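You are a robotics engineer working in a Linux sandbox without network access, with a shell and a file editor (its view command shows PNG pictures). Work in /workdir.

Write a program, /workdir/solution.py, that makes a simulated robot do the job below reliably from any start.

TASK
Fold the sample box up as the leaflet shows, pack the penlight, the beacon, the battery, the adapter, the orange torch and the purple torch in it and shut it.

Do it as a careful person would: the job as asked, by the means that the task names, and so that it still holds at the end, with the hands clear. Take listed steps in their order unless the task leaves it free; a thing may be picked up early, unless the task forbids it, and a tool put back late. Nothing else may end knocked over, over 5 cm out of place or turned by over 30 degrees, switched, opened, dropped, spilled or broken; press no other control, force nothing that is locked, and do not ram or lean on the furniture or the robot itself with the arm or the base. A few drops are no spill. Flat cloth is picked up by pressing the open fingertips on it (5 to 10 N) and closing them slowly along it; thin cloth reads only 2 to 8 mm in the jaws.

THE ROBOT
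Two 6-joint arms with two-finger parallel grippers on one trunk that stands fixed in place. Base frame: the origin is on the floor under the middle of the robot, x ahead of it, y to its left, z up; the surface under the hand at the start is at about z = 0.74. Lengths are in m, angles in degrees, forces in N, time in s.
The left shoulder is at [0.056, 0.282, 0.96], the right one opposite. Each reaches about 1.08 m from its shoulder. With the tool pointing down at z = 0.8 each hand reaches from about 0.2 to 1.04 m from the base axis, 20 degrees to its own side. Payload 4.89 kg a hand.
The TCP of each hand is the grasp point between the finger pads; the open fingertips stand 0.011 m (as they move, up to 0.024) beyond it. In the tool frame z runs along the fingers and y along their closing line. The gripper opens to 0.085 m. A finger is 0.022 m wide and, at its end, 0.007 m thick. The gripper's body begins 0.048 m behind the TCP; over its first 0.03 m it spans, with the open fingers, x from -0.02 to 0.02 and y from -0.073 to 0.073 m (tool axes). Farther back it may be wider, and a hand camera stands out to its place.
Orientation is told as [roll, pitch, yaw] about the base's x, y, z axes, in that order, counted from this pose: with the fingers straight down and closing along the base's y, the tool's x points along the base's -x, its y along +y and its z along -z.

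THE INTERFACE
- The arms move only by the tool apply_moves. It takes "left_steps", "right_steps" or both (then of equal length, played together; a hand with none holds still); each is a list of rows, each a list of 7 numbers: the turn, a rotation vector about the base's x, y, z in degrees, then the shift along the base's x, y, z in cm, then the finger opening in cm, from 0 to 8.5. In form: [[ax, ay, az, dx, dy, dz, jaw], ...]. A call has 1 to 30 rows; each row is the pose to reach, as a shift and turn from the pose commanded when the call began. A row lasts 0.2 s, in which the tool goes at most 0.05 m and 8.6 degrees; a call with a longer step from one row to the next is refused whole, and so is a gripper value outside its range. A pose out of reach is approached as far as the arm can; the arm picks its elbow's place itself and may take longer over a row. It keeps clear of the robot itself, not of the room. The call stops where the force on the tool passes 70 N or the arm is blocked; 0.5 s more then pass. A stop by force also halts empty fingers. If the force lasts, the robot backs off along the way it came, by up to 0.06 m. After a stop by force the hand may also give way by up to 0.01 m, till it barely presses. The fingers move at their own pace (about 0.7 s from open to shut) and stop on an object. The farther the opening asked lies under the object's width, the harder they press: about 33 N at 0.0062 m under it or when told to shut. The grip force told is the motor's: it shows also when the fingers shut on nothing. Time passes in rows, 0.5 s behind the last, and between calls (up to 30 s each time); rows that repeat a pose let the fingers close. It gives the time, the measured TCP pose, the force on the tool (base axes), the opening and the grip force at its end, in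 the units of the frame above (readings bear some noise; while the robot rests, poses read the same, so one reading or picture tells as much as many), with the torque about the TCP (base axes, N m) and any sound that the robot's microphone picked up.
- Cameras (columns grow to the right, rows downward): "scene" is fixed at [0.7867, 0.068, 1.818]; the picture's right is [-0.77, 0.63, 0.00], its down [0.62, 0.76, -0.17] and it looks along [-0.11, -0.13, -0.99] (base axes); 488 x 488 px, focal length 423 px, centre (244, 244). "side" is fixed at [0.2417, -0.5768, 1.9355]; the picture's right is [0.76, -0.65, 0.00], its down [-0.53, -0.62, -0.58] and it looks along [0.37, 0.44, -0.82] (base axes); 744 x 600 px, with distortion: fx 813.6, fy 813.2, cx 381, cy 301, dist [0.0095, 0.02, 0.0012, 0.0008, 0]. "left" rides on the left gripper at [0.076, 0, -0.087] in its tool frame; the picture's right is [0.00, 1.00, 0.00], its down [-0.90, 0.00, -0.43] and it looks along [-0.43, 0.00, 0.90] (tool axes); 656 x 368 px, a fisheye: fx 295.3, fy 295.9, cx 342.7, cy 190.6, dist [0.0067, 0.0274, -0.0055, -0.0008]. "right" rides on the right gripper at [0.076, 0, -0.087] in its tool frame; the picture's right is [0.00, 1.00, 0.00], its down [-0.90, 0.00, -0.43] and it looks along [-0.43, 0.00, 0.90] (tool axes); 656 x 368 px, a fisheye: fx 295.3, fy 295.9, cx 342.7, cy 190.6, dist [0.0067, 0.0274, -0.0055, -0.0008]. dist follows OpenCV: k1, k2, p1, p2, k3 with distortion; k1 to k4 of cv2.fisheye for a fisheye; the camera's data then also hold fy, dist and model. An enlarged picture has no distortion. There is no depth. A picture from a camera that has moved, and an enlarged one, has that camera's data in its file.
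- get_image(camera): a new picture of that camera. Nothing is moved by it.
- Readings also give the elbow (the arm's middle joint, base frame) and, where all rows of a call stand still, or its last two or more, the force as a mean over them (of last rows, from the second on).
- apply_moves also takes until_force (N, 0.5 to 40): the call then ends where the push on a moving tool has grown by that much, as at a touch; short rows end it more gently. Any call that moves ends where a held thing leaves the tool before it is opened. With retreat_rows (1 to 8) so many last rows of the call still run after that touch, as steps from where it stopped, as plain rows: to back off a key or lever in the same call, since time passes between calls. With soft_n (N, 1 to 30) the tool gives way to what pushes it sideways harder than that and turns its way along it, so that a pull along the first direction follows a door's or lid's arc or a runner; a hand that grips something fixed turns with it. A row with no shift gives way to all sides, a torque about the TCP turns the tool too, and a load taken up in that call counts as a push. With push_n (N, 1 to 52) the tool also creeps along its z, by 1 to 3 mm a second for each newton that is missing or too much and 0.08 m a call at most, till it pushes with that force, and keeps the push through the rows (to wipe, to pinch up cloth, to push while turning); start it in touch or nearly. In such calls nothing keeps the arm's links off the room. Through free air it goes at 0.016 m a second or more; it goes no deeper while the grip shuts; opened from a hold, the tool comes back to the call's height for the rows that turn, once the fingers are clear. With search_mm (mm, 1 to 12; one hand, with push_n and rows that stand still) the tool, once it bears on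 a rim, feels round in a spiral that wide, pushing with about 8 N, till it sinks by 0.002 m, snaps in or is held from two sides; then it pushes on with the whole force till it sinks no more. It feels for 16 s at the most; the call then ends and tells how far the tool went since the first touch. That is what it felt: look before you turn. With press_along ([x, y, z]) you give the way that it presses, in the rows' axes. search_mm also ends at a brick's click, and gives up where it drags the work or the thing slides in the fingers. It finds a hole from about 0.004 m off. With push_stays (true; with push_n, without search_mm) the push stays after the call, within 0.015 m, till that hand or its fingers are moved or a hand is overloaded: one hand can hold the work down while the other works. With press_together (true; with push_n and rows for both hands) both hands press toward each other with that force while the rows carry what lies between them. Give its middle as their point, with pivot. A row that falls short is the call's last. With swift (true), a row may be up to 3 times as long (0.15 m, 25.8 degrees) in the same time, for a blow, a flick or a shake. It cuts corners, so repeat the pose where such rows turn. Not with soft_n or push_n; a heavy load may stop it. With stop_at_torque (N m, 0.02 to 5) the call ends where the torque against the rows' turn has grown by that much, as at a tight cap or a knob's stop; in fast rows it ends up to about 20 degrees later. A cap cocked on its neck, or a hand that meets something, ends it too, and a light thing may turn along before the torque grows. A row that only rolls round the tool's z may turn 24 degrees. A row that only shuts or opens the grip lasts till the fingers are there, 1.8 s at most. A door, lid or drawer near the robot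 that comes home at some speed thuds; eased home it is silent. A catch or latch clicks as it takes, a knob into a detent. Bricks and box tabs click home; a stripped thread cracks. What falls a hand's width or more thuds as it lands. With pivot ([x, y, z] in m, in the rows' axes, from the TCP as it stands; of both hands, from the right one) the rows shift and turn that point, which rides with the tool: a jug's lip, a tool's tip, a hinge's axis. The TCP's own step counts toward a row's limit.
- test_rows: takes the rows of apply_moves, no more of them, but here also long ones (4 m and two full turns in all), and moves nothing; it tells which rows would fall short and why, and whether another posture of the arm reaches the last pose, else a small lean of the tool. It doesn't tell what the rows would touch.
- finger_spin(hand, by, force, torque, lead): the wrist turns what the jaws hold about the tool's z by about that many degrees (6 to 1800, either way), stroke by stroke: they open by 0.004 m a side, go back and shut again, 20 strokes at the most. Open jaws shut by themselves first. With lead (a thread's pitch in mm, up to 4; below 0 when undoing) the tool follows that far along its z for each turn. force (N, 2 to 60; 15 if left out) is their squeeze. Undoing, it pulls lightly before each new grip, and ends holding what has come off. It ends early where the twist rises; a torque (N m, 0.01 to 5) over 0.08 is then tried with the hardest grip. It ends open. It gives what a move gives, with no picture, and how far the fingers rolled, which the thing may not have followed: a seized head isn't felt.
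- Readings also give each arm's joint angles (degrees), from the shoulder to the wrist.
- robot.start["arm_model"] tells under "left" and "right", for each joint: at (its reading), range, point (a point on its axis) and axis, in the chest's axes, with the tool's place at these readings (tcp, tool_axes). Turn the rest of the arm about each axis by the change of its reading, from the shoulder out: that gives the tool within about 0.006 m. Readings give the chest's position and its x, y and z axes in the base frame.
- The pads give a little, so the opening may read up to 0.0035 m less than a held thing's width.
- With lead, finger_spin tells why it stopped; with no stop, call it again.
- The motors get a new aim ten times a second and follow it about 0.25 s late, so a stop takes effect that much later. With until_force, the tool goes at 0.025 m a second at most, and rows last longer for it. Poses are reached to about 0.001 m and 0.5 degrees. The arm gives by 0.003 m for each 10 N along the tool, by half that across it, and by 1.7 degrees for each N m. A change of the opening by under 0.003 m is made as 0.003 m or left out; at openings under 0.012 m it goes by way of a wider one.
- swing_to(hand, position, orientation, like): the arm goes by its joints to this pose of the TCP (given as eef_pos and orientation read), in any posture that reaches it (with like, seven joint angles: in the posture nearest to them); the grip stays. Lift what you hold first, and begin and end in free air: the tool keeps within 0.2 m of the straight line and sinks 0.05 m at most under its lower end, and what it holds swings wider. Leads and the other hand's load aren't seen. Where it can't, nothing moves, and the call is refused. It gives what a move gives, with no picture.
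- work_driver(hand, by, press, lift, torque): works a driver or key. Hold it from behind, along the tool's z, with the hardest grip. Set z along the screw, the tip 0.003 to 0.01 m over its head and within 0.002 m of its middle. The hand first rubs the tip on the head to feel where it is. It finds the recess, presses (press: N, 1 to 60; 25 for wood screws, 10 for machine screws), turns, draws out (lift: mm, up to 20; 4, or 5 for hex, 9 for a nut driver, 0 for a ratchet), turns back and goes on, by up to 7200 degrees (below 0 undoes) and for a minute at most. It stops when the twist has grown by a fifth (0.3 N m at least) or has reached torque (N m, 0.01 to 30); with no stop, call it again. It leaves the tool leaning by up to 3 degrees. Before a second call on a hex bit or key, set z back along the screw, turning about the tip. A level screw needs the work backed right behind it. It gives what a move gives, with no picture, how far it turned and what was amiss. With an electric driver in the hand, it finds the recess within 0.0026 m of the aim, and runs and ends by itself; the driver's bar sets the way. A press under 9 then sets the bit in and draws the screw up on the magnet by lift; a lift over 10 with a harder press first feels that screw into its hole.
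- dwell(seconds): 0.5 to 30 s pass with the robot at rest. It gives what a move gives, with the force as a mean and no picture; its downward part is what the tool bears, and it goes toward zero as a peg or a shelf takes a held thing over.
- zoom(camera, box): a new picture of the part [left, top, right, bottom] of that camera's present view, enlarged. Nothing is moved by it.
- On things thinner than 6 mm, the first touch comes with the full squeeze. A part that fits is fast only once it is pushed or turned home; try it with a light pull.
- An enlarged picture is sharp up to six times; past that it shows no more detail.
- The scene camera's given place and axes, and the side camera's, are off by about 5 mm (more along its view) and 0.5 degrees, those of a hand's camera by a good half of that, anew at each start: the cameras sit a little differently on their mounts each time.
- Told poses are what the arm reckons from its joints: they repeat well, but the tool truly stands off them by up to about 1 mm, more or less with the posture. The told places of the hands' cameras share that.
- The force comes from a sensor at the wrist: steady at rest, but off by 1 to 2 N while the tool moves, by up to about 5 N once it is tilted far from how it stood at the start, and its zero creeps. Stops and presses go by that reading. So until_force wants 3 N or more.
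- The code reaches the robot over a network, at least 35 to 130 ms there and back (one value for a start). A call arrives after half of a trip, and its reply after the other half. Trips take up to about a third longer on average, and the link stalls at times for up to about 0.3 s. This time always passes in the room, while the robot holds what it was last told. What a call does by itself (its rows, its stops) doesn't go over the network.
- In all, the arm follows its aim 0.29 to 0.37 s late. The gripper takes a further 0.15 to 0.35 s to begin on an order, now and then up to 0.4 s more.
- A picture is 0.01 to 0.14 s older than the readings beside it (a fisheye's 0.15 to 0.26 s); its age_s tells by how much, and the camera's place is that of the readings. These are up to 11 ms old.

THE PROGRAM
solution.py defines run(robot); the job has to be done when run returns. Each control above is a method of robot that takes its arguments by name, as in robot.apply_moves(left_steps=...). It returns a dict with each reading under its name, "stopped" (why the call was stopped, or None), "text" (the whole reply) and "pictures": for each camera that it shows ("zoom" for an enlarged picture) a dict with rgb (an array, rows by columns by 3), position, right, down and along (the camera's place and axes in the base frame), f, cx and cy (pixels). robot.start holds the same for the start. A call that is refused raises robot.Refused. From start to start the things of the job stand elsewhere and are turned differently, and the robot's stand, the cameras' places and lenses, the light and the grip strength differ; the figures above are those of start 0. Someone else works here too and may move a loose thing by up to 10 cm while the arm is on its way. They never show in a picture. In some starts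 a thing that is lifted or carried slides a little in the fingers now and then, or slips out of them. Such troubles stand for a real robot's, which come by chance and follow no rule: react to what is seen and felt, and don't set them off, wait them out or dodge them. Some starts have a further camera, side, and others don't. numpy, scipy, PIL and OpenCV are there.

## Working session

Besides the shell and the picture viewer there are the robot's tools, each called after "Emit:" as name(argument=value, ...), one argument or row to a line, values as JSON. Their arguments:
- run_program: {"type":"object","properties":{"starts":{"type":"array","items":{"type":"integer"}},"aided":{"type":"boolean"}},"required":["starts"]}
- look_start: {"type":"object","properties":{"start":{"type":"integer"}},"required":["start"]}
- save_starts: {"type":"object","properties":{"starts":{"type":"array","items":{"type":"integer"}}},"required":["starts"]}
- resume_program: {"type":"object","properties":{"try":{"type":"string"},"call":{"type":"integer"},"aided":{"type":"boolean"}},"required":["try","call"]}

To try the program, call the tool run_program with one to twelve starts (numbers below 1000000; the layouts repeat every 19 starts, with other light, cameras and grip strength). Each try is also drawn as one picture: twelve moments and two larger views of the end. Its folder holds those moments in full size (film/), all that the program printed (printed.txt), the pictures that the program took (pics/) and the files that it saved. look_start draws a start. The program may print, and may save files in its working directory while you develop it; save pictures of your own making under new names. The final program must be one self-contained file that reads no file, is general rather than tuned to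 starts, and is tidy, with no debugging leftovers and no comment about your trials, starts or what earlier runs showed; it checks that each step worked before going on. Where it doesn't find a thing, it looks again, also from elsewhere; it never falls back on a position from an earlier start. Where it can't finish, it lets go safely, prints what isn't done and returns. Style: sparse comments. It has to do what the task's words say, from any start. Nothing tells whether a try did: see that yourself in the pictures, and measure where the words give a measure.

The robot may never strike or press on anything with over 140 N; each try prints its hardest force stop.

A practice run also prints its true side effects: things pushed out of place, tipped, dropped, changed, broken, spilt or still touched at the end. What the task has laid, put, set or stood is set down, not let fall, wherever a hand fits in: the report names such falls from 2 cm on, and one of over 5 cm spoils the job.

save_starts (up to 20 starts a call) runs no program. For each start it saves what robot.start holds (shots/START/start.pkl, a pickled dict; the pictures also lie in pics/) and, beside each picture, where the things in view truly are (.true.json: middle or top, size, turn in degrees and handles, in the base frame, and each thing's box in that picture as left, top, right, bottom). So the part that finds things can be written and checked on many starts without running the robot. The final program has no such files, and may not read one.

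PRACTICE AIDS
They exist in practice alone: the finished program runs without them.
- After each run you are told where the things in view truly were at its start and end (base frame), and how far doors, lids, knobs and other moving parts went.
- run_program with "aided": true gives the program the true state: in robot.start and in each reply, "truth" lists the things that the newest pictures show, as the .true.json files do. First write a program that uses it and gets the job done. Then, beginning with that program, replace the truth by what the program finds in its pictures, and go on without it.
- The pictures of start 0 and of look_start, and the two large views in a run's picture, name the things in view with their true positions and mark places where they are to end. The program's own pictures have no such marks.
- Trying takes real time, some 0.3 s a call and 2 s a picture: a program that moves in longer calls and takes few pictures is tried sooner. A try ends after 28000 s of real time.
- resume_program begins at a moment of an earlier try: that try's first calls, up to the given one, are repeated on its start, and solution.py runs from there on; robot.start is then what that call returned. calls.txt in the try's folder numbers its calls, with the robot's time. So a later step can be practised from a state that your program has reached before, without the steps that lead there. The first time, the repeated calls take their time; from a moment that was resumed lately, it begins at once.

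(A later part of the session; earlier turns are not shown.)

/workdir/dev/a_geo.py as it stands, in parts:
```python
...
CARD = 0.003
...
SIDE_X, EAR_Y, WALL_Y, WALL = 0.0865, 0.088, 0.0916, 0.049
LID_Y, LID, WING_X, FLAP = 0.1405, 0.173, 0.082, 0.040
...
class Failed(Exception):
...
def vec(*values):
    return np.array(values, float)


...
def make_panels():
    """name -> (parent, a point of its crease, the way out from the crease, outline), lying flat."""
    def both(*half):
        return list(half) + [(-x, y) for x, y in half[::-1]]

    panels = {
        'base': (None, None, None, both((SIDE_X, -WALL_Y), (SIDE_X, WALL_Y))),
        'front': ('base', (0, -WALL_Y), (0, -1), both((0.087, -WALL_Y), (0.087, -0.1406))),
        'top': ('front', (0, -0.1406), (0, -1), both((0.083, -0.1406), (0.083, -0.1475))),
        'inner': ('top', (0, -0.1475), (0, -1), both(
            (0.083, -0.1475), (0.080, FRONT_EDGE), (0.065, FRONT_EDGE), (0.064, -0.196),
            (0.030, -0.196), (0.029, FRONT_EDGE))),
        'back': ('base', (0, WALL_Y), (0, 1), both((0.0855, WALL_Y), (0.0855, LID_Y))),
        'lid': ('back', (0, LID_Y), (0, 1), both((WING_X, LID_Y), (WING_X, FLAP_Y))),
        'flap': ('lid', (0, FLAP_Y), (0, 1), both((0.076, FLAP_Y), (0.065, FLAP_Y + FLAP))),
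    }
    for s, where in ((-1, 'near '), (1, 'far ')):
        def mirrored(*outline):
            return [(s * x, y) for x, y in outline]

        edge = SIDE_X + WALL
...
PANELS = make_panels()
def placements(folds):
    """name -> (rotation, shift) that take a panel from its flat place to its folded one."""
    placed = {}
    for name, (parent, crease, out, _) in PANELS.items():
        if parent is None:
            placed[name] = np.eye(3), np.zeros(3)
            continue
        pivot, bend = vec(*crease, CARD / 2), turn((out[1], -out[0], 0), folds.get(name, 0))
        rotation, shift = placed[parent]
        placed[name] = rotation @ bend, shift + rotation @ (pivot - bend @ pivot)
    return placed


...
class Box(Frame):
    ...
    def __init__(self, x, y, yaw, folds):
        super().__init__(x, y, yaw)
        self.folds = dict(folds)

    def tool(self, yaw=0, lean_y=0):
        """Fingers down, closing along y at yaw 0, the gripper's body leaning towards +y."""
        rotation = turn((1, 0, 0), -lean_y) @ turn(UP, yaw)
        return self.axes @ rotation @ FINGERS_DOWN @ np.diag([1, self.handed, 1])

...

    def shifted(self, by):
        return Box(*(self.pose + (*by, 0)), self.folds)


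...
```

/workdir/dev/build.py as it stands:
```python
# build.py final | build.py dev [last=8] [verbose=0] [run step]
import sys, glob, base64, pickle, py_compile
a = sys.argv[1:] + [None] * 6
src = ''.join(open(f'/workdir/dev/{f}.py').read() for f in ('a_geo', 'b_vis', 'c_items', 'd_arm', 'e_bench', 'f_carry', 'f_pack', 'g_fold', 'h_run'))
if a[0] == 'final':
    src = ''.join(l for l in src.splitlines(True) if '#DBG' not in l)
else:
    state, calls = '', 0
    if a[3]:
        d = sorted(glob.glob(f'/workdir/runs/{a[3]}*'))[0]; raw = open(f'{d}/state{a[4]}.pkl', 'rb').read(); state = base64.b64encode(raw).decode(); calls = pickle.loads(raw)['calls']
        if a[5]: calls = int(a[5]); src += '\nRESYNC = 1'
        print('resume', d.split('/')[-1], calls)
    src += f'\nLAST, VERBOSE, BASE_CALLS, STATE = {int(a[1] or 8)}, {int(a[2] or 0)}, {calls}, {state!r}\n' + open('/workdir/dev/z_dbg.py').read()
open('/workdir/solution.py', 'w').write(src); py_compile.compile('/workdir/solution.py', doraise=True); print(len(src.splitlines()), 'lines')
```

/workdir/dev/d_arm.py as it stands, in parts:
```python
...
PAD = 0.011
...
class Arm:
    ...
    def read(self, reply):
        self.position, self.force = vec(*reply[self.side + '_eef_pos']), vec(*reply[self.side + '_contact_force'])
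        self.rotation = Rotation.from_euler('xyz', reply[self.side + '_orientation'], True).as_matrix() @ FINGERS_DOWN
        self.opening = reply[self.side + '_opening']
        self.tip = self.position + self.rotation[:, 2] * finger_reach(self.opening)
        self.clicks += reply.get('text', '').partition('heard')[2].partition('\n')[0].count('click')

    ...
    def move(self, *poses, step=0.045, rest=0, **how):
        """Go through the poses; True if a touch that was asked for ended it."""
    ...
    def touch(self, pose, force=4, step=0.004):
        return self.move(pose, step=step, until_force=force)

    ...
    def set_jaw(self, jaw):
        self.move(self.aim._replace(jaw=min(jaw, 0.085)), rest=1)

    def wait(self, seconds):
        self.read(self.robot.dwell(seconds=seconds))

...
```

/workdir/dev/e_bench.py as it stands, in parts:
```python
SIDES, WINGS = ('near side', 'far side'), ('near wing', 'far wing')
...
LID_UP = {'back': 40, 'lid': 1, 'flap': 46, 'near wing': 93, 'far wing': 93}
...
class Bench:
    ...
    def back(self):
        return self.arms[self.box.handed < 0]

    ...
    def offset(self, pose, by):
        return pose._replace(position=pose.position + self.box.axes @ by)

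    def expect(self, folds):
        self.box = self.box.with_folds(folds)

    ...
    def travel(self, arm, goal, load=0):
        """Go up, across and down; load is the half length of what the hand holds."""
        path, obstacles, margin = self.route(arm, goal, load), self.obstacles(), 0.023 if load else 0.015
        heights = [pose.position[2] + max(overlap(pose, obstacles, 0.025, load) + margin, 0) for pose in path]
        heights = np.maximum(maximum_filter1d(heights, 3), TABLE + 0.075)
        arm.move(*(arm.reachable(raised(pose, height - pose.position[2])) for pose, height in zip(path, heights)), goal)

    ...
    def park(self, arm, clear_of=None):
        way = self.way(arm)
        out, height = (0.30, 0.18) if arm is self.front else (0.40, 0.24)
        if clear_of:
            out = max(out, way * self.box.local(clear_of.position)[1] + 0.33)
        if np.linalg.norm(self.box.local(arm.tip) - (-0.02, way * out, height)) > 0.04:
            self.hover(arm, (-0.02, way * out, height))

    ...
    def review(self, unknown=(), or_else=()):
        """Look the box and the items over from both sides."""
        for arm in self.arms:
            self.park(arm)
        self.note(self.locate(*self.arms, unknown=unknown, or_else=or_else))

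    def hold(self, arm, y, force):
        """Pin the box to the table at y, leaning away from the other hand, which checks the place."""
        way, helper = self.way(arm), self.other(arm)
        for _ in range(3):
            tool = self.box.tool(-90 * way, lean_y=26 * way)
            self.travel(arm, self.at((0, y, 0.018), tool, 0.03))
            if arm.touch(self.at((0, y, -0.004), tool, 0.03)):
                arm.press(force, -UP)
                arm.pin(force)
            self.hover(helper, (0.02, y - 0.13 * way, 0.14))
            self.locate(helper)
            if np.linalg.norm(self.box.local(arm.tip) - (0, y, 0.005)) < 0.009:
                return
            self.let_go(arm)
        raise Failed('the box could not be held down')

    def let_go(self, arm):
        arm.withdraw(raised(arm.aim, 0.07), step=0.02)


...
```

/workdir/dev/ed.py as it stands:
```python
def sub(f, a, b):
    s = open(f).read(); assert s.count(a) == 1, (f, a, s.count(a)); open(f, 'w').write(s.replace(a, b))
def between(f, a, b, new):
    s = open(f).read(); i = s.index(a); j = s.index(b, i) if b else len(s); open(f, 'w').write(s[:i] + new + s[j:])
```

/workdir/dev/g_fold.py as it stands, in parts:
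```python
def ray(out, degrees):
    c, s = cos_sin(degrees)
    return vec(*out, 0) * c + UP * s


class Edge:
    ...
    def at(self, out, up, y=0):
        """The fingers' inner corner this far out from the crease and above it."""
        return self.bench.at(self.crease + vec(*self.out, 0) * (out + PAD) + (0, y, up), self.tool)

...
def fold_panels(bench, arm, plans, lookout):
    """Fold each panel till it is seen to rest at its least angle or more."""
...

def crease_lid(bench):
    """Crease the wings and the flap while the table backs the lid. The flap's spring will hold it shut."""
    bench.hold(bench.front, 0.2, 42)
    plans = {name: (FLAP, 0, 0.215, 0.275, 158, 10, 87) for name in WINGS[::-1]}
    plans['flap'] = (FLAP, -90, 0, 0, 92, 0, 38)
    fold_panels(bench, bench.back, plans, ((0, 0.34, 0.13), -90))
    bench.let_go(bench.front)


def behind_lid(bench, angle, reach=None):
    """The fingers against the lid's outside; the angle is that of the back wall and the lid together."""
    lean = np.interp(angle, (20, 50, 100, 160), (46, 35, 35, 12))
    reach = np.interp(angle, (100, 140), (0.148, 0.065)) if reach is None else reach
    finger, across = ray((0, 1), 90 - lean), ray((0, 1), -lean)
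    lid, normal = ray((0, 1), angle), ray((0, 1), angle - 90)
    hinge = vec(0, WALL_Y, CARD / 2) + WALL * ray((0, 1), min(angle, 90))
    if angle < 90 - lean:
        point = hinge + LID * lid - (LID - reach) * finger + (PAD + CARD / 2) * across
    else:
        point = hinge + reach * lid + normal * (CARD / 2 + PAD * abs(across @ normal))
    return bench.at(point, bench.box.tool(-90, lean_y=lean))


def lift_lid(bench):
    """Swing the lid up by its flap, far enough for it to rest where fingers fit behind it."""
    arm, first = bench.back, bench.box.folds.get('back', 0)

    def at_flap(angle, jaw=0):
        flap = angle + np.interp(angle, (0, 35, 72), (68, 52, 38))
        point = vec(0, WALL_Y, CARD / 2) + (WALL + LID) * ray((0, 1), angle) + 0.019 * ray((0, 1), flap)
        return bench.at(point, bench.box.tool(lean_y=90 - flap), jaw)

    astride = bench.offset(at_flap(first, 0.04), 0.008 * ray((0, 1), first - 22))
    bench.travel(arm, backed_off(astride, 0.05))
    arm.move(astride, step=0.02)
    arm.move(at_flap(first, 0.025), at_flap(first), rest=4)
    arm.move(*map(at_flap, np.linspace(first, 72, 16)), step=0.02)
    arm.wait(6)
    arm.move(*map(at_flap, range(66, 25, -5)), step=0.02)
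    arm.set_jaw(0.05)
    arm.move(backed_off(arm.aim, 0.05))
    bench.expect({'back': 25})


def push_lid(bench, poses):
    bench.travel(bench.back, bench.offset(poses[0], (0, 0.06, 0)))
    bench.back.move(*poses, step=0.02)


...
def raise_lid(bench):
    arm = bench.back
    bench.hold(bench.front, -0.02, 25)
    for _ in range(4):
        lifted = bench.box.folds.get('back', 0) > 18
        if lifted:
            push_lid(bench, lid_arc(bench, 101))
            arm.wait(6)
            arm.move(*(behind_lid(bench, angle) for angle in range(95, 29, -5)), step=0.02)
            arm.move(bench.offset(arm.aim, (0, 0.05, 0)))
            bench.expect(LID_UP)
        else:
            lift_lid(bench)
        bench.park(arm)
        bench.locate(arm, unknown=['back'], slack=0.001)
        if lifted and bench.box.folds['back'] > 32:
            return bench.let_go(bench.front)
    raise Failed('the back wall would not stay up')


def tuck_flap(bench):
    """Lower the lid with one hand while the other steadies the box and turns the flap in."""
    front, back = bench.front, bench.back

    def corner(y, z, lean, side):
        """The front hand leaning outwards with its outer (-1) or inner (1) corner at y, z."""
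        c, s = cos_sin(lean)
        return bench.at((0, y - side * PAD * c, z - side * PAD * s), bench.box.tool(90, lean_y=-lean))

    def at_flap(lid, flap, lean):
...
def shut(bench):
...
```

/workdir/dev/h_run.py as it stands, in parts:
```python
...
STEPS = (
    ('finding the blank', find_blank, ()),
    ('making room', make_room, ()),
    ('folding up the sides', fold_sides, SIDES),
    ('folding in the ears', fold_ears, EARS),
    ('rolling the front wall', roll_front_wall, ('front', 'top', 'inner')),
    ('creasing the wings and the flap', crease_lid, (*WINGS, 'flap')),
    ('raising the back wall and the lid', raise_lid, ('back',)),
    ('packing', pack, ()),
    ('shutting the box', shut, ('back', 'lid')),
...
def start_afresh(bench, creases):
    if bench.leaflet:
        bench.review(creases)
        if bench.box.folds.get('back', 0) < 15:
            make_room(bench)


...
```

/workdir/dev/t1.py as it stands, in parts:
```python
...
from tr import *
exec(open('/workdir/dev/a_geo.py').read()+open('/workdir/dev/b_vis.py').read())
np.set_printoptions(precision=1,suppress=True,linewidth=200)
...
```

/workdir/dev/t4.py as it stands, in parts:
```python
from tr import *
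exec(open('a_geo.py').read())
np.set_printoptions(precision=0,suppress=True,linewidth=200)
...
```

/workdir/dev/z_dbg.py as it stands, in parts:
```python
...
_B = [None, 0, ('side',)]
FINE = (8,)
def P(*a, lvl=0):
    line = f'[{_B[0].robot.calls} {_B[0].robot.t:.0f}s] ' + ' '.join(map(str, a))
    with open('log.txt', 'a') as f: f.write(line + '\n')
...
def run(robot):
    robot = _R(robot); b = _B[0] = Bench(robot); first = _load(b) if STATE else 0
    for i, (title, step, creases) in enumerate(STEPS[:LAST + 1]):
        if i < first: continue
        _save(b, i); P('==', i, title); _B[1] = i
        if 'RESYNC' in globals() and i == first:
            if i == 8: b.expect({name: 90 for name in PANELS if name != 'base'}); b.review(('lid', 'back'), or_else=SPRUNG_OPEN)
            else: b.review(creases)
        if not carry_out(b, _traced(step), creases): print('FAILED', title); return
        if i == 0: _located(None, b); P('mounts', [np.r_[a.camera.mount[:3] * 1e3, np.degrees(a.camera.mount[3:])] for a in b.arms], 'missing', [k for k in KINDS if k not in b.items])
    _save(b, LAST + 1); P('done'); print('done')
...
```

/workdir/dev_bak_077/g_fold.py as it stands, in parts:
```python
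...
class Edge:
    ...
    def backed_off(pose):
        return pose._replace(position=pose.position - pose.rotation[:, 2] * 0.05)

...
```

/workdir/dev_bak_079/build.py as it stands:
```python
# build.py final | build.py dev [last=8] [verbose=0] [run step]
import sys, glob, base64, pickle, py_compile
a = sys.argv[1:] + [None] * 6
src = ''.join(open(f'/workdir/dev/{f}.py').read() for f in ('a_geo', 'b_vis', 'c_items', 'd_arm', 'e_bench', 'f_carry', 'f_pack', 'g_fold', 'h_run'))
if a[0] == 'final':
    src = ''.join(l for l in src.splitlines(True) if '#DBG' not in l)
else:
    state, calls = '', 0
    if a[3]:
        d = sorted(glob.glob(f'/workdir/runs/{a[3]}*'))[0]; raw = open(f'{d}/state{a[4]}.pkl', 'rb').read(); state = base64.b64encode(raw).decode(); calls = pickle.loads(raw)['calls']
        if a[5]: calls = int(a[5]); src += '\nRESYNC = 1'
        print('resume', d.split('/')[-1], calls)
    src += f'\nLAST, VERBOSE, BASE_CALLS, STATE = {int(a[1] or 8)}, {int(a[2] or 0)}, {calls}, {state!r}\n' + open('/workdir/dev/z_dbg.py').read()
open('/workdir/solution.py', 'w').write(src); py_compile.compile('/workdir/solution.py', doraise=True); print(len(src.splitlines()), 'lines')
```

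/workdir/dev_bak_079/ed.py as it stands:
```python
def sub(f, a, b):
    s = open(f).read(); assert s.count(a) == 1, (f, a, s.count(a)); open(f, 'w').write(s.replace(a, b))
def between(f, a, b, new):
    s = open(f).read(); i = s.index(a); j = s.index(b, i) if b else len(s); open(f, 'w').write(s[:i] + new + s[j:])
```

View /workdir/tmp/a.png

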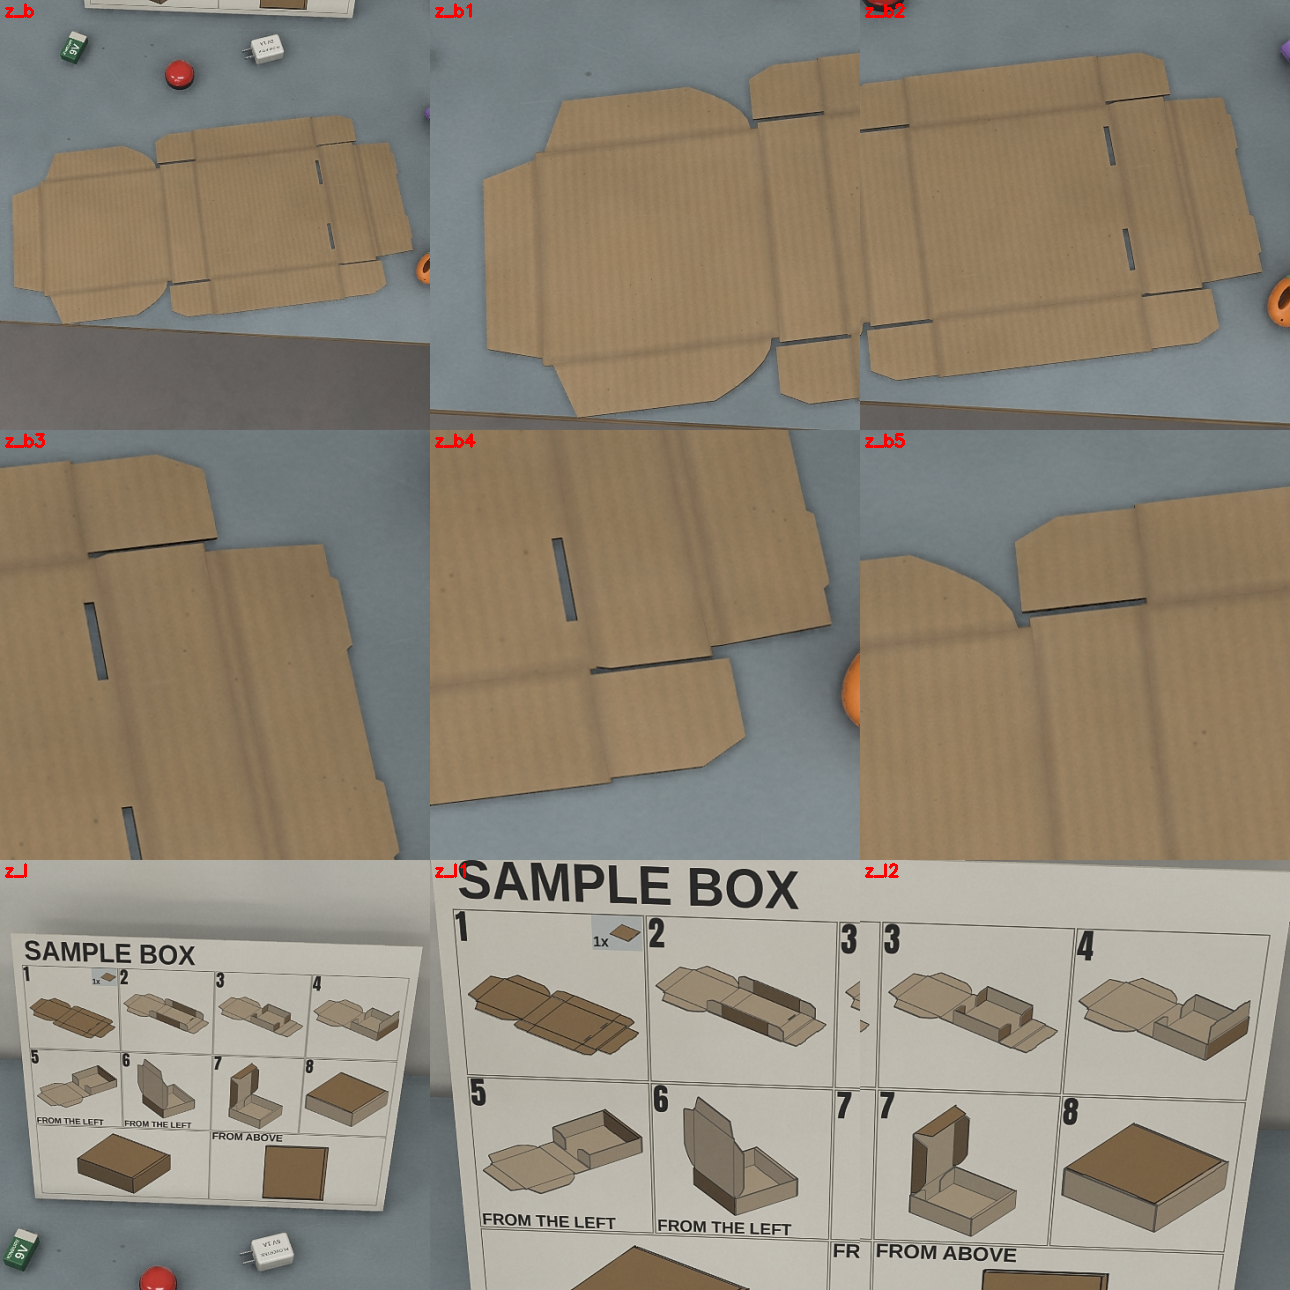

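```bash
cd /workdir/dev
cat > /tmp/p.py <<'E'
from ed import *
sub('a_geo.py', """'base': (None, None, None, both(""", """'base': (None, (0, WALL_Y), (0, -1), both(""")
sub('a_geo.py', """'back': ('base', (0, WALL_Y)""", """'back': (None, (0, WALL_Y)""")
sub('a_geo.py', '''"""name -> (parent, a point of its crease, the way out from the crease, outline), lying flat."""''',
 '''"""name -> (parent or None for the table, a point of its crease, the way out from it, outline), lying flat."""''')
sub('a_geo.py', '''    placed = {}
    for name, (parent, crease, out, _) in PANELS.items():
        if parent is None:
            placed[name] = np.eye(3), np.zeros(3)
            continue
''', '''    placed = {}
    for name, (parent, crease, out, _) in PANELS.items():
''')
sub('a_geo.py', '''        rotation, shift = placed[parent]
''', '''        rotation, shift = placed[parent] if parent else (np.eye(3), 0)
''')
sub('a_geo.py', '''        self.folds = dict(folds)
''', '''        self.folds = {**dict.fromkeys(PANELS, 0), **folds}
''')
sub('a_geo.py', '''    def shifted(self, by):
''', '''    def rocked(self):
        """The change of folds as the box rocks from its base onto its lid, or back."""
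        return {'base': self.folds['back'], 'back': self.folds['base']}

    def shifted(self, by):
''')
import re
for f in ('a_geo.py', 'b_vis.py', 'e_bench.py', 'f_carry.py', 'g_fold.py', 'h_run.py'):
    s = open(f).read(); s = re.sub(r"folds\.get\(([^,]+), 0\)", r"folds[\1]", s); open(f, 'w').write(s)
sub('e_bench.py', '''        """Pin the box to the table at y, leaning away from the other hand, which checks the place."""
''', '''        """Pin the box to the table at y, while the other hand checks the place. At a raised lid, this rocks it over."""
''')
sub('e_bench.py', '''            self.travel(arm, self.at((0, y, 0.018), tool, 0.03))
            if arm.touch(''', '''            rise = max(0, y + PAD - WALL_Y) * np.tan(np.radians(self.box.folds['back']))
            self.travel(arm, self.at((0, y, 0.018 + rise), tool, 0.03))
            if rise > 0.02:
                self.expect(self.box.rocked())
            if arm.touch(''')
between('g_fold.py', 'def crease_lid(bench):', 'def behind_lid', '''def lift_edge(bench):
    """Tilt the flap up a little, as the flat lid offers no other hold."""
    bench.hold(bench.front, 0.2, 42)
    fold_panels(bench, bench.back, {'flap': (FLAP, -90, 0, 0, 60, 0, 23)}, ((0, 0.34, 0.13), -90))
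    bench.let_go(bench.front)


def on_flap(bench, angle, jaw=0):
    """The fingers round the flap, with the back wall and the lid at this angle."""
    flap = angle + np.interp(angle, (0, 35, 72), (64, 48, 38))
    point = vec(0, WALL_Y, CARD / 2) + (WALL + LID) * ray((0, 1), angle) + 0.021 * ray((0, 1), flap)
    return bench.at(point, bench.box.tool(lean_y=90 - flap), jaw)


def take_flap(bench):
    arm, angle = bench.back, bench.box.folds['back']
    astride = bench.offset(on_flap(bench, angle, 0.04), 0.009 * ray((0, 1), angle - 26))
    bench.travel(arm, backed_off(astride, 0.05))
    arm.move(astride, step=0.02)
    arm.move(on_flap(bench, angle, 0.025), on_flap(bench, angle), rest=4)


def swing_lid(bench, start, end):
    angles = np.linspace(start, end, int(abs(end - start) / 4.5) + 2)
    bench.back.move(*(on_flap(bench, angle) for angle in angles), step=0.02)


def leave_flap(bench):
    bench.back.set_jaw(0.05)
    bench.back.move(backed_off(bench.back.aim, 0.05))


''')
between('g_fold.py', 'def lift_lid(bench):', 'def push_lid', '')
sub('g_fold.py', '''            bench.expect(LID_UP)
        else:
            lift_lid(bench)
''', '''            bench.expect({'back': LID_UP['back']})
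        else:
            # this much lets the lid rest where fingers fit behind it
            take_flap(bench)
            swing_lid(bench, bench.box.folds['back'], 72)
            arm.wait(6)
            swing_lid(bench, 72, 26)
            leave_flap(bench)
            bench.expect({'back': 25})
''')
sub('g_fold.py', '''def tuck_flap(bench):
''', '''def fold_wings(bench):
    """Fold the wings and the flap while the table backs the lid. The flap's spring will hold it shut."""
    bench.hold(bench.front, 0.2, 42)
    plans = {name: (FLAP, 0, 0.215, 0.275, 158, 10, 87) for name in WINGS[::-1]}
    plans['flap'] = (FLAP, -90, 0, 0, 92, 0, 38)
    fold_panels(bench, bench.back, plans, ((0, 0.34, 0.13), -90))


def stand_up(bench):
    """Rock the box back onto its base, by the flap."""
    if bench.box.folds['base']:
        take_flap(bench)
        bench.let_go(bench.front)
        bench.park(bench.front)
        swing_lid(bench, 0, bench.box.folds['base'] + 3)
        leave_flap(bench)
        bench.expect({**bench.box.rocked(), 'lid': 1})
        bench.review(or_else=bench.box.rocked())
    if bench.box.folds['base']:
        raise Failed('the box would not stand on its base')


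def tuck_flap(bench):
''')
sub('h_run.py', '''    ('creasing the wings and the flap', crease_lid, (*WINGS, 'flap')),
    ('raising the back wall and the lid', raise_lid, ('back',)),
''', '''    ('lifting the edge of the lid', lift_edge, ('flap',)),
    ('raising the back wall and the lid', raise_lid, ('back',)),
    ('folding in the wings and the flap', fold_wings, (*WINGS, 'flap')),
    ('standing the box on its base', stand_up, ()),
''')
sub('h_run.py', '''        bench.review(creases)
        if bench.box.folds['back'] < 15:
''', '''        bench.review(creases, or_else=bench.box.rocked())
        if bench.box.folds['back'] + bench.box.folds['base'] < 15:
''')
sub('z_dbg.py', 'FINE = (8,)', 'FINE = (10,)')
sub('z_dbg.py', 'if i == 8:', 'if i == 10:')
sub('z_dbg.py', 'else: b.review(creases)', 'else: b.review(creases, or_else=b.box.rocked())')
sub('build.py', 'a[1] or 8', 'a[1] or 10')
E
PYTHONPATH=. python3 /tmp/p.py; grep -n "folds.get" [a-h]_*.py; python3 build.py dev 8 1 077_start58 5; awk 'length>120' [a-h]_*.py; cat b.sh br.py lg.py
```

```text
resume 077_start58 166
1703 lines
python3 br.py $1 | sed -E 's/ns9[3-6] fs9[3-6] //; s/ns8[7-9] nfe(8[6-9]|9[01]) fs(8[89]|90) ffe8[3-9] nbe9[2-7] fbe9[2-7] //; s/flap4[45] nw9[0-4] fw9[0-4] //; s/back2[5-7] back3[7-9] //; s/S[0-9] //g; s/(pen|bea|bat|ada|tor)\[[^]]*\] //g'
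import sys, glob, re
runs = sorted(glob.glob('/workdir/runs/*')); a = sys.argv[1]
runs = runs[-int(a[4:] or 1):] if a.startswith('last') else sorted(glob.glob(f'/workdir/runs/{a}*'))
for run in runs:
    out, step, last = [], '', {}
    for l in open(run + '/log.txt'):
        l = re.sub(r' +', ' ', l.rstrip()).replace('[ ', '['); head, l = l.split('] ', 1); call = head[1:].split()[0]
        if l.startswith('== '): step = l[3]; out.append(f'|{step}@{call}' + (f'/{head.split()[1]}' if step in '278' else ''))
        elif l.startswith('FAILED'): out.append(f'\n  !!{call} ' + re.sub(r'stopped in row|\(the readings.*?one|the force on the tool passed its limit', '', l)[7:200] + '\n  ')
        elif l.startswith('STOP') and 'held thing' in l:
            m = re.search(r'\[(.*?)\]', l)
            if m and float(m[1].split()[2]) > 50 and step in '17' and not last.get('press'): out.append(f'SLIP{call}[{m[1]}]')
        elif l.startswith('locate'):
            vals = []
            for k, v, t in re.findall(r' (\w+)=(-?\d+)/(-?\w+)', l):
                want = {'2': ('ns', 'fs'), '3': ('ns', 'fs', 'nfe', 'ffe', 'nbe', 'fbe'), '5': ('nw', 'fw', 'flap'), '6': ('back',), '8': ('lid', 'back', 'flap')}.get(step, ())
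                val = int(t) if t != 'nan' else int(v)
                if k in want and val > -10 and (k not in last or abs(last[k] - val) > 3): vals.append(f'{k}{val}'); last[k] = val
            m = re.search(r'err \[(.*?)\]', l)
            if m and max(abs(float(x)) for x in m[1].split()) > 2.5: vals.append(f'ERR[{m[1]}]')
            out += vals
        elif l.startswith('mv'):
            if 'push_n' in l: last['press'] = 1
            elif 'until_force' in l: last['press'] = 0
        elif l.startswith('peel'):
            e, r = float(l.split()[2]), float(l.split()[4].split('/')[0])
            if abs(e) > 5 or r < -9: out.append(f'PEEL{call}({e},{r})')
        elif l.startswith('relocated'): out.append('mv:' + l.split()[1][:3])
        elif l.startswith('slid'): out.append(l.replace(' ', ''). replace('.', ' '))
        elif l.startswith('set') and ('False' in l or abs(float(re.search(r'dz (\S+)', l)[1])) > 3): out.append(f'{call}:' + l)
        elif l.startswith('survey'): out.append(re.sub(r'survey (\w*)', lambda m: 'S%d' % len(re.findall('pe|be|ba|a|o|pu', m[1])), l))
        elif l.startswith('found'):
            m = re.search(r'err \[(.*?)\]', l)
            if m and np_norm(m[1]) > 7 if (np_norm := lambda s: sum(float(x) ** 2 for x in s.split()) ** .5) else 0: out.append(f'FOUND{call} {l[6:9]}[{m[1]}]')
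        elif l.startswith('heard'): out.append(l[7:].replace('click', 'c').replace(', ', ''))
        elif l.startswith(('slot', 'nofit', 'done')) or 'NO PLACE' in l: out.append(l[:60])
        elif l.startswith('mounts') and not l.endswith('[]'): out.append(l[l.index('missing'):])
    print('#', run.split('/')[-1], ' '.join(out))
import sys, glob, os, re
# lg.py RUN|last[N] [steps with moves] [steps to show at all]
runs = sorted(glob.glob('/workdir/runs/*'))
a = sys.argv[1]
runs = runs[-int(a[4:] or 1):] if a.startswith('last') else glob.glob(f'/workdir/runs/{a}*')
fine = sys.argv[2] if len(sys.argv) > 2 else ''
only = sys.argv[3] if len(sys.argv) > 3 else '012345678'
for run in runs:
    print('#####', run.split('/')[-1]); step = ''; out = []; last = {}
    for l in open(run + '/log.txt'):
        l = re.sub(r' +', ' ', l.rstrip()).replace('[ ', '[')
        if ' == ' in l: step = l.split(' == ')[1][0]; l = l[:l.index(' == ') + 5]
        if 'held thing' in l and step not in '17': continue
        detail = ' mv ' in l or re.match(r'\[\d+ \d+s\]( \w+=-?\d+)*$', l)
        if detail and step not in fine: continue
        if step not in only and 'FAILED' not in l and 'STOP' not in l: continue
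        if detail and ' mv ' not in l:
            for k, v in re.findall(r'(\w+)=(-?\d+)', l):
                if last.get(k) != v: out[-1] += f' {k}={v}'; last[k] = v
            continue
        if 'locate' in l:
            def keep(m):
                k, a, b = m.groups(); old = last.get('L' + k); last['L' + k] = int(a)
                return m.group(0).replace('/nan', '') if old is None or abs(old - int(a)) > 3 or b != 'nan' and abs(int(a) - int(b)) > 4 else ''
            l = re.sub(r' (\w+)=(-?\d+)/(-?\w+)', keep, l)
        l = re.sub(r'stopped in row|; the commanded pose.*|\(the readings.*', '', l)
        out.append(l.replace(' mv ', ' ').replace('push_n press_along', 'push').replace(' j0', '')[:260])
    print('\n'.join(out))
```

```bash
cd /workdir/dev; cat > /tmp/p.py <<'E'
from ed import *
sub('z_dbg.py', "P('==', i, title)", "P('==', '%x' % i, title)")
sub('br.py', "if step in '278'", "if step in '29a'")
sub('br.py', "step in '17' and", "step in '19' and")
sub('br.py', """'5': ('nw', 'fw', 'flap'), '6': ('back',), '8': ('lid', 'back', 'flap')""", """'5': ('flap',), '6': ('back',), '7': ('nw', 'fw', 'flap', 'base'), '8': ('back',), 'a': ('lid', 'back', 'flap')""")
sub('lg.py', "'012345678'", "'0123456789a'")
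sub('lg.py', "step not in '17'", "step not in '19'")
E
PYTHONPATH=. python3 /tmp/p.py; python3 build.py dev 8 1 077_start58 5
```

```text
resume 077_start58 166
1703 lines
```

Emit:
resume_program(
  try="077_start58",
  call=166,
  aided=true,
)

```text
start 58: the program ran to its end; ended at 663 s after 117 calls; force stops 0; side effects: none; picture: runs/080_start58/film.png
truly, at the start (base frame, m): sample box middle [0.62, -0.182, 0.741], turned -5.0 degrees; penlight middle [0.651, 0.302, 0.749], turned -40.0 degrees; sample box inside top [0.62, -0.18, 0.743], turned -5.0 degrees; beacon middle [0.884, 0.322, 0.753], turned 3.0 degrees; battery middle [0.758, 0.243, 0.748], turned -129.0 degrees; adapter middle [0.814, -0.505, 0.751], turned -67.0 degrees; torch middle [0.543, -0.462, 0.751], turned -17.0 degrees; torch middle [0.645, -0.481, 0.751], turned -20.0 degrees; sample box left front ear middle [0.5, -0.29, 0.741], turned to -0.0 degrees (shut 90.0, open 0.0); sample box inner wall middle [0.606, -0.353, 0.741], turned to 0.0 degrees (shut 90.0, open 0.0); sample box wall top middle [0.608, -0.326, 0.741], turned to -0.0 degrees (shut 90.0, open 0.0); sample box front wall middle [0.61, -0.298, 0.741], turned to -0.0 degrees (shut 90.0, open 0.0); sample box lid middle [0.639, 0.044, 0.741], turned to 0.0 degrees (shut 90.0, open 0.0); sample box lid flap middle [0.648, 0.151, 0.741], turned to 0.0 degrees (shut 90.0, open 0.0); sample box left lid wing middle [0.539, 0.056, 0.741], turned to 0.0 degrees (shut 90.0, open 0.0); sample box left side middle [0.509, -0.173, 0.741], turned to 0.0 degrees (shut 90.0, open 0.0)
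truly, at the end (base frame, m): sample box middle [0.616, -0.179, 0.741], turned -5.0 degrees; penlight middle [0.651, 0.302, 0.749], turned -40.0 degrees; sample box inside top [0.616, -0.178, 0.743], turned -5.0 degrees; beacon middle [0.884, 0.322, 0.753], turned 3.0 degrees; battery middle [0.758, 0.243, 0.748], turned -129.0 degrees; adapter middle [0.814, -0.505, 0.751], turned -67.0 degrees; torch middle [0.543, -0.462, 0.751], turned -17.0 degrees; torch middle [0.645, -0.481, 0.751], turned -20.0 degrees; sample box lid flap middle [0.64, 0.103, 0.881], turned to 43.7 degrees (shut 90.0, open 0.0); sample box wall top middle [0.608, -0.268, 0.791], turned to 88.1 degrees (shut 90.0, open 0.0); sample box left lid wing middle [0.552, 0.025, 0.833], turned to 92.7 degrees (shut 90.0, open 0.0); sample box front wall middle [0.608, -0.271, 0.766], turned to 89.4 degrees (shut 90.0, open 0.0); sample box lid middle [0.634, 0.025, 0.815], turned to -1.2 degrees (shut 90.0, open 0.0); sample box left front ear middle [0.551, -0.263, 0.766], turned to 89.6 degrees (shut 90.0, open 0.0); sample box inner wall middle [0.609, -0.264, 0.767], turned to 91.1 degrees (shut 90.0, open 0.0); sample box right lid wing middle [0.714, 0.011, 0.833], turned to 92.1 degrees (shut 90.0, open 0.0)
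truly, parts that move: sample box left front ear turns from 90 (shut) to 0 (open) degrees: -0 at the start, -76.5 to 145.1 on the way, 89.6 at the end; sample box inner wall turns from 90 (shut) to 0 (open) degrees: 0 at the start, 0 to 105.5 on the way, 91.1 at the end; sample box wall top turns from 90 (shut) to 0 (open) degrees: -0 at the start, -0 to 97.5 on the way, 88.1 at the end; sample box front wall turns from 90 (shut) to 0 (open) degrees: -0 at the start, -0.1 to 90.5 on the way, 89.4 at the end; sample box lid turns from 90 (shut) to 0 (open) degrees: 0 at the start, -1.2 to 10 on the way, -1.2 at the end; sample box lid flap turns from 90 (shut) to 0 (open) degrees: 0 at the start, 0 to 88.3 on the way, 43.7 at the end; sample box left lid wing turns from 90 (shut) to 0 (open) degrees: 0 at the start, 0 to 155.3 on the way, 92.7 at the end; sample box left side turns from 90 (shut) to 0 (open) degrees: 0 at the start, 0 to 160.2 on the way, 90 at the end
done
```

```bash
cd /workdir/dev; python3 lg.py 080 678 | cut -c1-170; cat ../runs/080_start58/printed.txt
```

```text
##### 080_start58
[166 406s] == 5
[174 418s] locate [620.4 -179.5 -4.8] err [3.2 2.8] m259 c0 nbe=95/94 fbe=95/95
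[185 439s] peel edge -1.8 end 0.4/54
[192 449s] locate [619.6 -180.8 -4.6] err [2.5 1.4] m159 c0 flap=26/27
[194 452s] == 6
[195 455s] r 9 tip [-0.1 -20.8 18.2] f [0.5 0.6 -1. ] j29
[196 457s] r 6 tip [0.1 -20.7 8.8] f [-0.3 0.3 0.5] j29 until_force
[197 459s] r 5 tip [0.6 -20.6 8.2] f [-4.9 -1.2 27. ] j30 push
[199 461s] r 3 tip [-0.3 -20.3 8.1] f [0.7 0.5 25.4] j30 push push_stays
[200 465s] l 14 tip [20.3 109.7 139.4] f [-0.1 0.5 -0.5] o [-0. 2.5 26.2]
[202 466s] locate [618.3 -179.8 -4.7] err [2.2 1.4] m313 c0
[203 470s] l 10 tip [-0.4 352.3 60.6] f [-0.7 0.1 -1.2] j40 o [-0.1 1.6 25.5]
[204 471s] l 3 tip [0.1 330.4 15.6] f [-1.7 1. -0.6] j40 o [-0. 2.8 26. ]
[205 473s] l 6 tip [-0.1 322.6 20. ] f [-2. -1.7 -0.9] j3 o [0.2 2.7 25.6]
[206 478s] l 18 tip [-0.9 153.6 231.5] f [-2. 0.5 -0.5] j3 o [-0.1 4.2 26.1]
[208 488s] l 12 tip [-0. 295.3 119.1] f [0.3 -0.4 -0.5] j3 o [0.6 0.1 26.1]
[209 489s] l 2 tip [-0.1 295.9 121.1] f [-0.2 -0.1 -1.3] j50 o [0.6 0.3 25.4]
[210 491s] l 2 tip [-0.2 305.6 169.8] f [-0.7 0.2 -1.7] j50 o [0.6 -0.2 26.1]
[211 492s] l 5 tip [-20.2 399.8 239.6] f [-0.5 -0.3 -0.5] o [0.6 -0.1 25.8]
[213 494s] locate [618.3 -179.5 -4.8] err [2.2 1.6] m316 c0 back=26 flap=31
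[214 498s] l 15 tip [-0.4 353.8 42.2] f [-2.1 0.6 -1.3] o [0.2 0.4 26.1]
[215 503s] l 22 tip [-0.2 72.6 195.1] f [-1.2 1.8 -0.1] o [0.2 0.3 25.8]
[217 513s] l 14 tip [-0.3 275.6 84.9] f [-1.8 0.7 -0.4] o [0.3 -0.3 25.7]
[218 514s] l 2 tip [-0.3 325.8 85.1] f [-1.5 0.5 -1.1] o [0.1 0. 25.8]
[219 518s] l 15 tip [-20.3 400.2 239.3] f [-0.3 0.7 -0.6] o [-0.1 0.2 25.7]
[221 519s] locate [618.4 -179.9 -4.9] err [2.3 1.3] m309 c0 back=38
[222 522s] r 5 tip [-1.5 -21.6 67.1] f [0. 0.7 -1.6] j29
[222 522s] == 7
[223 524s] r 9 tip [0.2 200.3 113.5] f [0.5 0.4 -0.3] j29
[224 531s] r 30 tip [0.4 200.4 8.6] f [0.7 0.6 0. ] j29 until_force
[225 532s] r 5 tip [1.1 200.5 8. ] f [-6.6 -0.6 41.8] j31 push
[227 535s] r 3 tip [-0.3 200.3 7.9] f [-0.3 0.3 40.5] j31 push push_stays
[228 537s] l 5 tip [19.3 329. 140.1] f [0.3 0.2 -0.2] o [-1.1 0.9 40.6]
[230 538s] locate [617.6 -178.2 -4.9] err [1.6 -11.1] m211 c1 base=30 back=0/31
[232 541s] r 3 tip [1.6 198.8 7.8] f [-6.4 -0.3 41.6] j31 push push_stays
[233 543s] l 8 tip [136.5 214.1 36.6] f [0.3 0.6 -0.6] o [-6.4 -1.7 41.5]
[234 545s] l 7 tip [136.5 214.8 8.9] f [-0.4 0.3 -0.4] until_force o [-7.1 0.4 41. ]
[235 548s] l 7 tip [136.8 214.8 0. ] f [0.2 0.2 0.8] until_force o [-7.2 -0.3 42. ]
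[236 549s] l 8 tip [132.8 215.1 0.4] f [0.6 -1.1 -0.7] until_force o [-7.5 0.1 42.3]
[237 551s] l 5 tip [132.9 214.3 0.2] f [6.7 -1.5 0.2] push o [-7.4 -0.1 41.9]
[238 553s] l 5 tip [132.8 214.3 0.4] f [22. -1.6 1.4] push o [-7.6 -0.1 42.5]
[239 554s] l 3 tip [132.4 214.3 10.5] f [20. -1.7 -0.8] push o [-7.9 0. 42.1]
[240 556s] l 4 tip [124.5 214.5 26.5] f [16.4 -0.5 6.1] push o [-7.5 0.3 42.4]
[241 557s] l 3 tip [113.2 214.5 27.2] f [7.3 1.5 3.8] push o [-7.3 -0.1 41.9]
[241 557s] peel edge -1.2 end -7.3/52
[242 560s] l 11 tip [136. 275.1 3.7] f [-0.2 -0.2 0. ] o [-7.1 0.1 41.8]
[243 564s] l 18 tip [64.7 275. 16.9] f [4.1 0.4 1.7] o [-7.1 0.2 41.9]
[245 577s] l 6 tip [106.4 275.2 28.7] f [-0.6 0.2 -0.6] o [-5.8 0.2 41.8]
[246 579s] l 3 tip [106.4 275.4 69.1] f [-0.4 0.5 -0.6] o [-6.1 -0. 42.6]
[248 582s] r 3 tip [0.2 199. 7.8] f [4.3 1. 40.2] j30 push push_stays
[249 586s] l 11 tip [-137.5 214.5 35.9] f [0. 1.1 -0.9] o [4.1 0.7 40.1]
[250 589s] l 7 tip [-137.2 214.1 8.1] f [0.5 0.3 0.1] until_force o [4. 0.6 40.2]
[251 591s] l 7 tip [-137.4 214. 0.4] f [0.4 0.4 -0.5] until_force o [3.9 0.7 40.7]
[252 592s] l 8 tip [-136. 214.1 0.2] f [-1. -0.2 0.9] until_force o [4.3 0.5 40. ]
[253 594s] l 5 tip [-133.8 214.2 0.5] f [-8.7 0.3 2.9] push o [4.5 0.7 39.6]
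[254 596s] l 5 tip [-133.7 214.3 0.6] f [-20.8 -0.5 6.1] push o [1.2 0.3 43.5]
[255 598s] l 3 tip [-132.8 214.1 8.5] f [-20.9 0. -1.5] push o [2.1 -1.4 41.3]
[256 600s] l 5 tip [-124.3 214.4 26.9] f [-17.8 2.3 6.8] push o [3.1 -2.1 41.4]
[257 601s] l 2 tip [-114.5 213.8 31.7] f [-8.5 0.3 4.5] push o [2.6 -2.1 41.8]
[257 601s] peel edge -0.3 end -3.0/55
[258 604s] l 11 tip [-136.4 275.7 5.5] f [0.2 0.3 -0.5] o [2.7 -0.7 40.4]
[259 609s] l 17 tip [-65.4 274.5 16. ] f [-4.2 -0.1 3.1] o [0.8 -0.5 44.4]
[261 621s] l 6 tip [-106.4 274.7 29.2] f [-0.1 -0.1 -0.4] o [1.1 -1. 44.5]
[262 623s] l 3 tip [-106.6 274.5 69. ] f [-0.3 0.4 -1.3] o [1. -1. 44.5]
[263 626s] l 15 tip [0.2 372.2 5.7] f [-0. 0.1 0.5] o [0.7 -0.5 42.1]
[264 629s] l 11 tip [0.5 325.7 29.2] f [0.3 3.2 0.4] o [1. -0.5 41.9]
[265 631s] l 3 tip [0.3 354.8 28.7] f [0. -0.1 -0.5] o [0.9 -0.7 42. ]
[266 632s] l 3 tip [0.4 354.3 68.6] f [-0.3 0.9 -0.8] o [1.1 -0.5 41.7]
[267 634s] l 4 tip [-0.2 340.4 129.9] f [-0.4 1. 0.2] o [1.3 0. 41.7]
[269 635s] locate [616.8 -178.1 -5. ] err [0.8 -11.1] m125 c0 back=0/31 flap=45/44 nw=94/93 fw=93/92
[269 635s] == 8
[270 640s] l 14 tip [0.2 354.1 61. ] f [-0.4 0.6 -1.5] j40 o [1.1 -0.1 41.8]
[271 642s] l 3 tip [0.3 331.6 15.4] f [-1.1 1.5 -1.1] j40 o [1. -0. 41.3]
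[272 644s] l 6 tip [0.1 322.2 20.7] f [-1.3 -3.7 0.1] j3 o [1.3 0. 41.5]
[273 646s] r 5 tip [-6.8 198.1 42.2] f [-0.1 0.5 -0.5] j30
[274 647s] r 3 tip [-1.3 201.2 67.6] f [0.1 0.5 -1. ] j30
[275 652s] r 18 tip [-19.7 -299.6 179.5] f [-0.1 0.3 0.3]
[276 655s] l 9 tip [-0.3 281. 143.5] f [-0.3 1.1 -1. ] j3
[277 657s] l 2 tip [-0.4 281.4 145.9] f [-0.7 0.4 -1.3] j50
[278 658s] l 2 tip [-0.7 288.3 195.5] f [-0.7 0.4 -0.8] j50
[279 660s] l 6 tip [-21. 399.7 241.1] f [-0.1 -0.6 -0.2]
[283 662s] locate [618.6 -177.6 -4.9] err [2.5 1.6] m619 c0 back=34 lid=-1/-1
[283 662s] done
done
```

View /workdir/runs/080_start58/film.png

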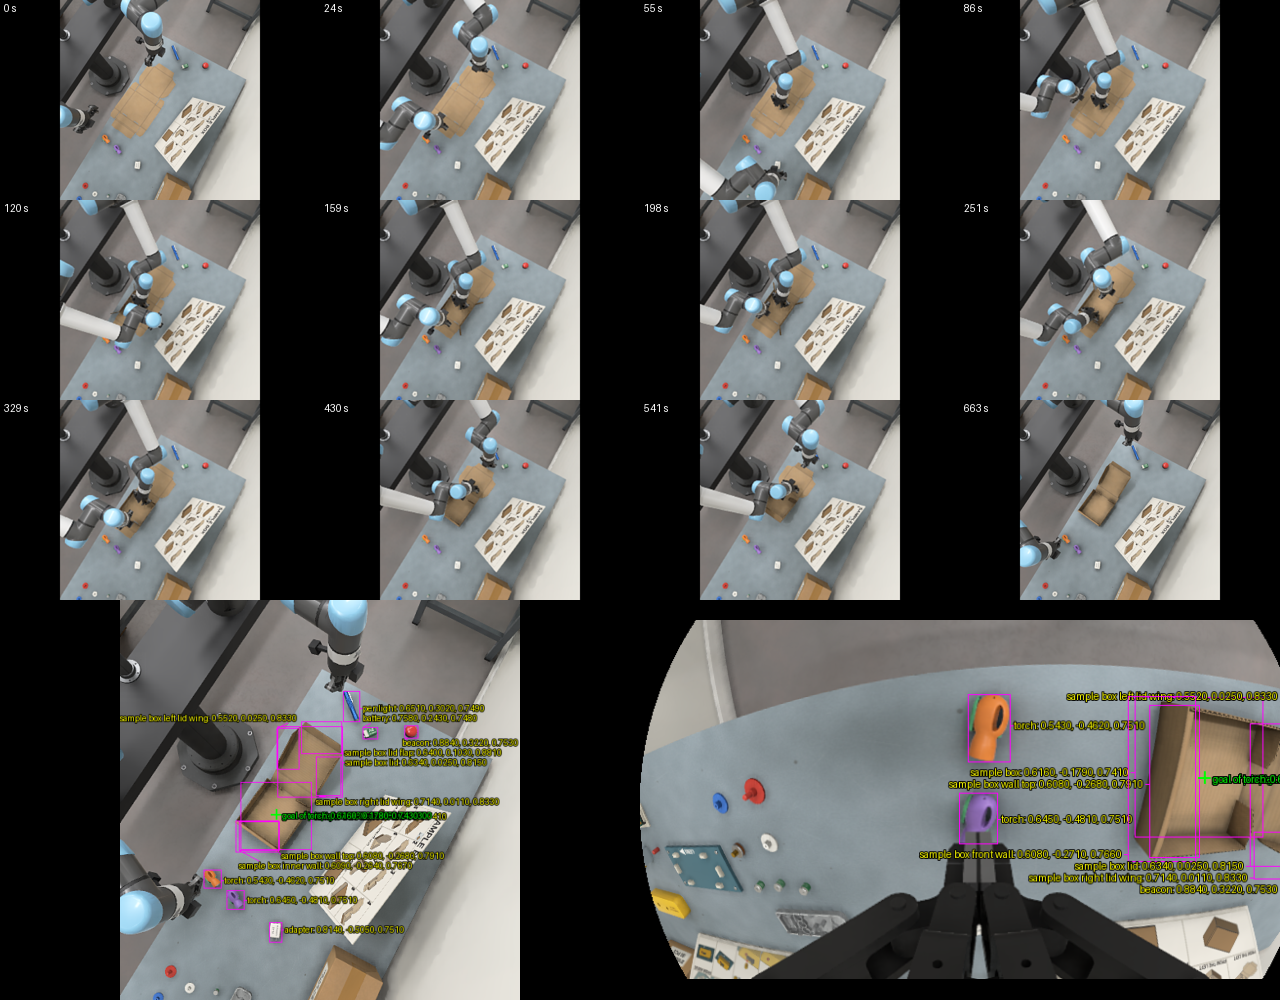

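```bash
cd /workdir/dev; cat > /tmp/p.py <<'E'
from ed import *
sub('g_fold.py', "(FLAP, -90, 0, 0, 60, 0, 23)", "(FLAP, -90, 0, 0, 66, 0, 25)")
sub('g_fold.py', "on_flap(bench, angle, 0.04), 0.009 *", "on_flap(bench, angle, 0.044), 0.01 *")
sub('g_fold.py', "bench.box.folds['base'] + 3)", "bench.box.folds['base'] + 6)")
E
PYTHONPATH=. python3 /tmp/p.py; python3 build.py dev 10 0 080_start58 7; cat >> ../solution.py <<'E'
_n = Counter()
def _inject(owner, name, when):
    f = owner[name] if isinstance(owner, dict) else getattr(owner, name)
    def g(*a, **k):
        _n[name] += 1
        if _n[name] == when: raise Failed('injected at ' + name)
        return f(*a, **k)
    owner.__setitem__(name, g) if isinstance(owner, dict) else setattr(owner, name, g)
_inject(Edge, 'fold', 2); _inject(globals(), 'swing_lid', 1)
E
```

```text
resume 080_start58 222
1703 lines
```

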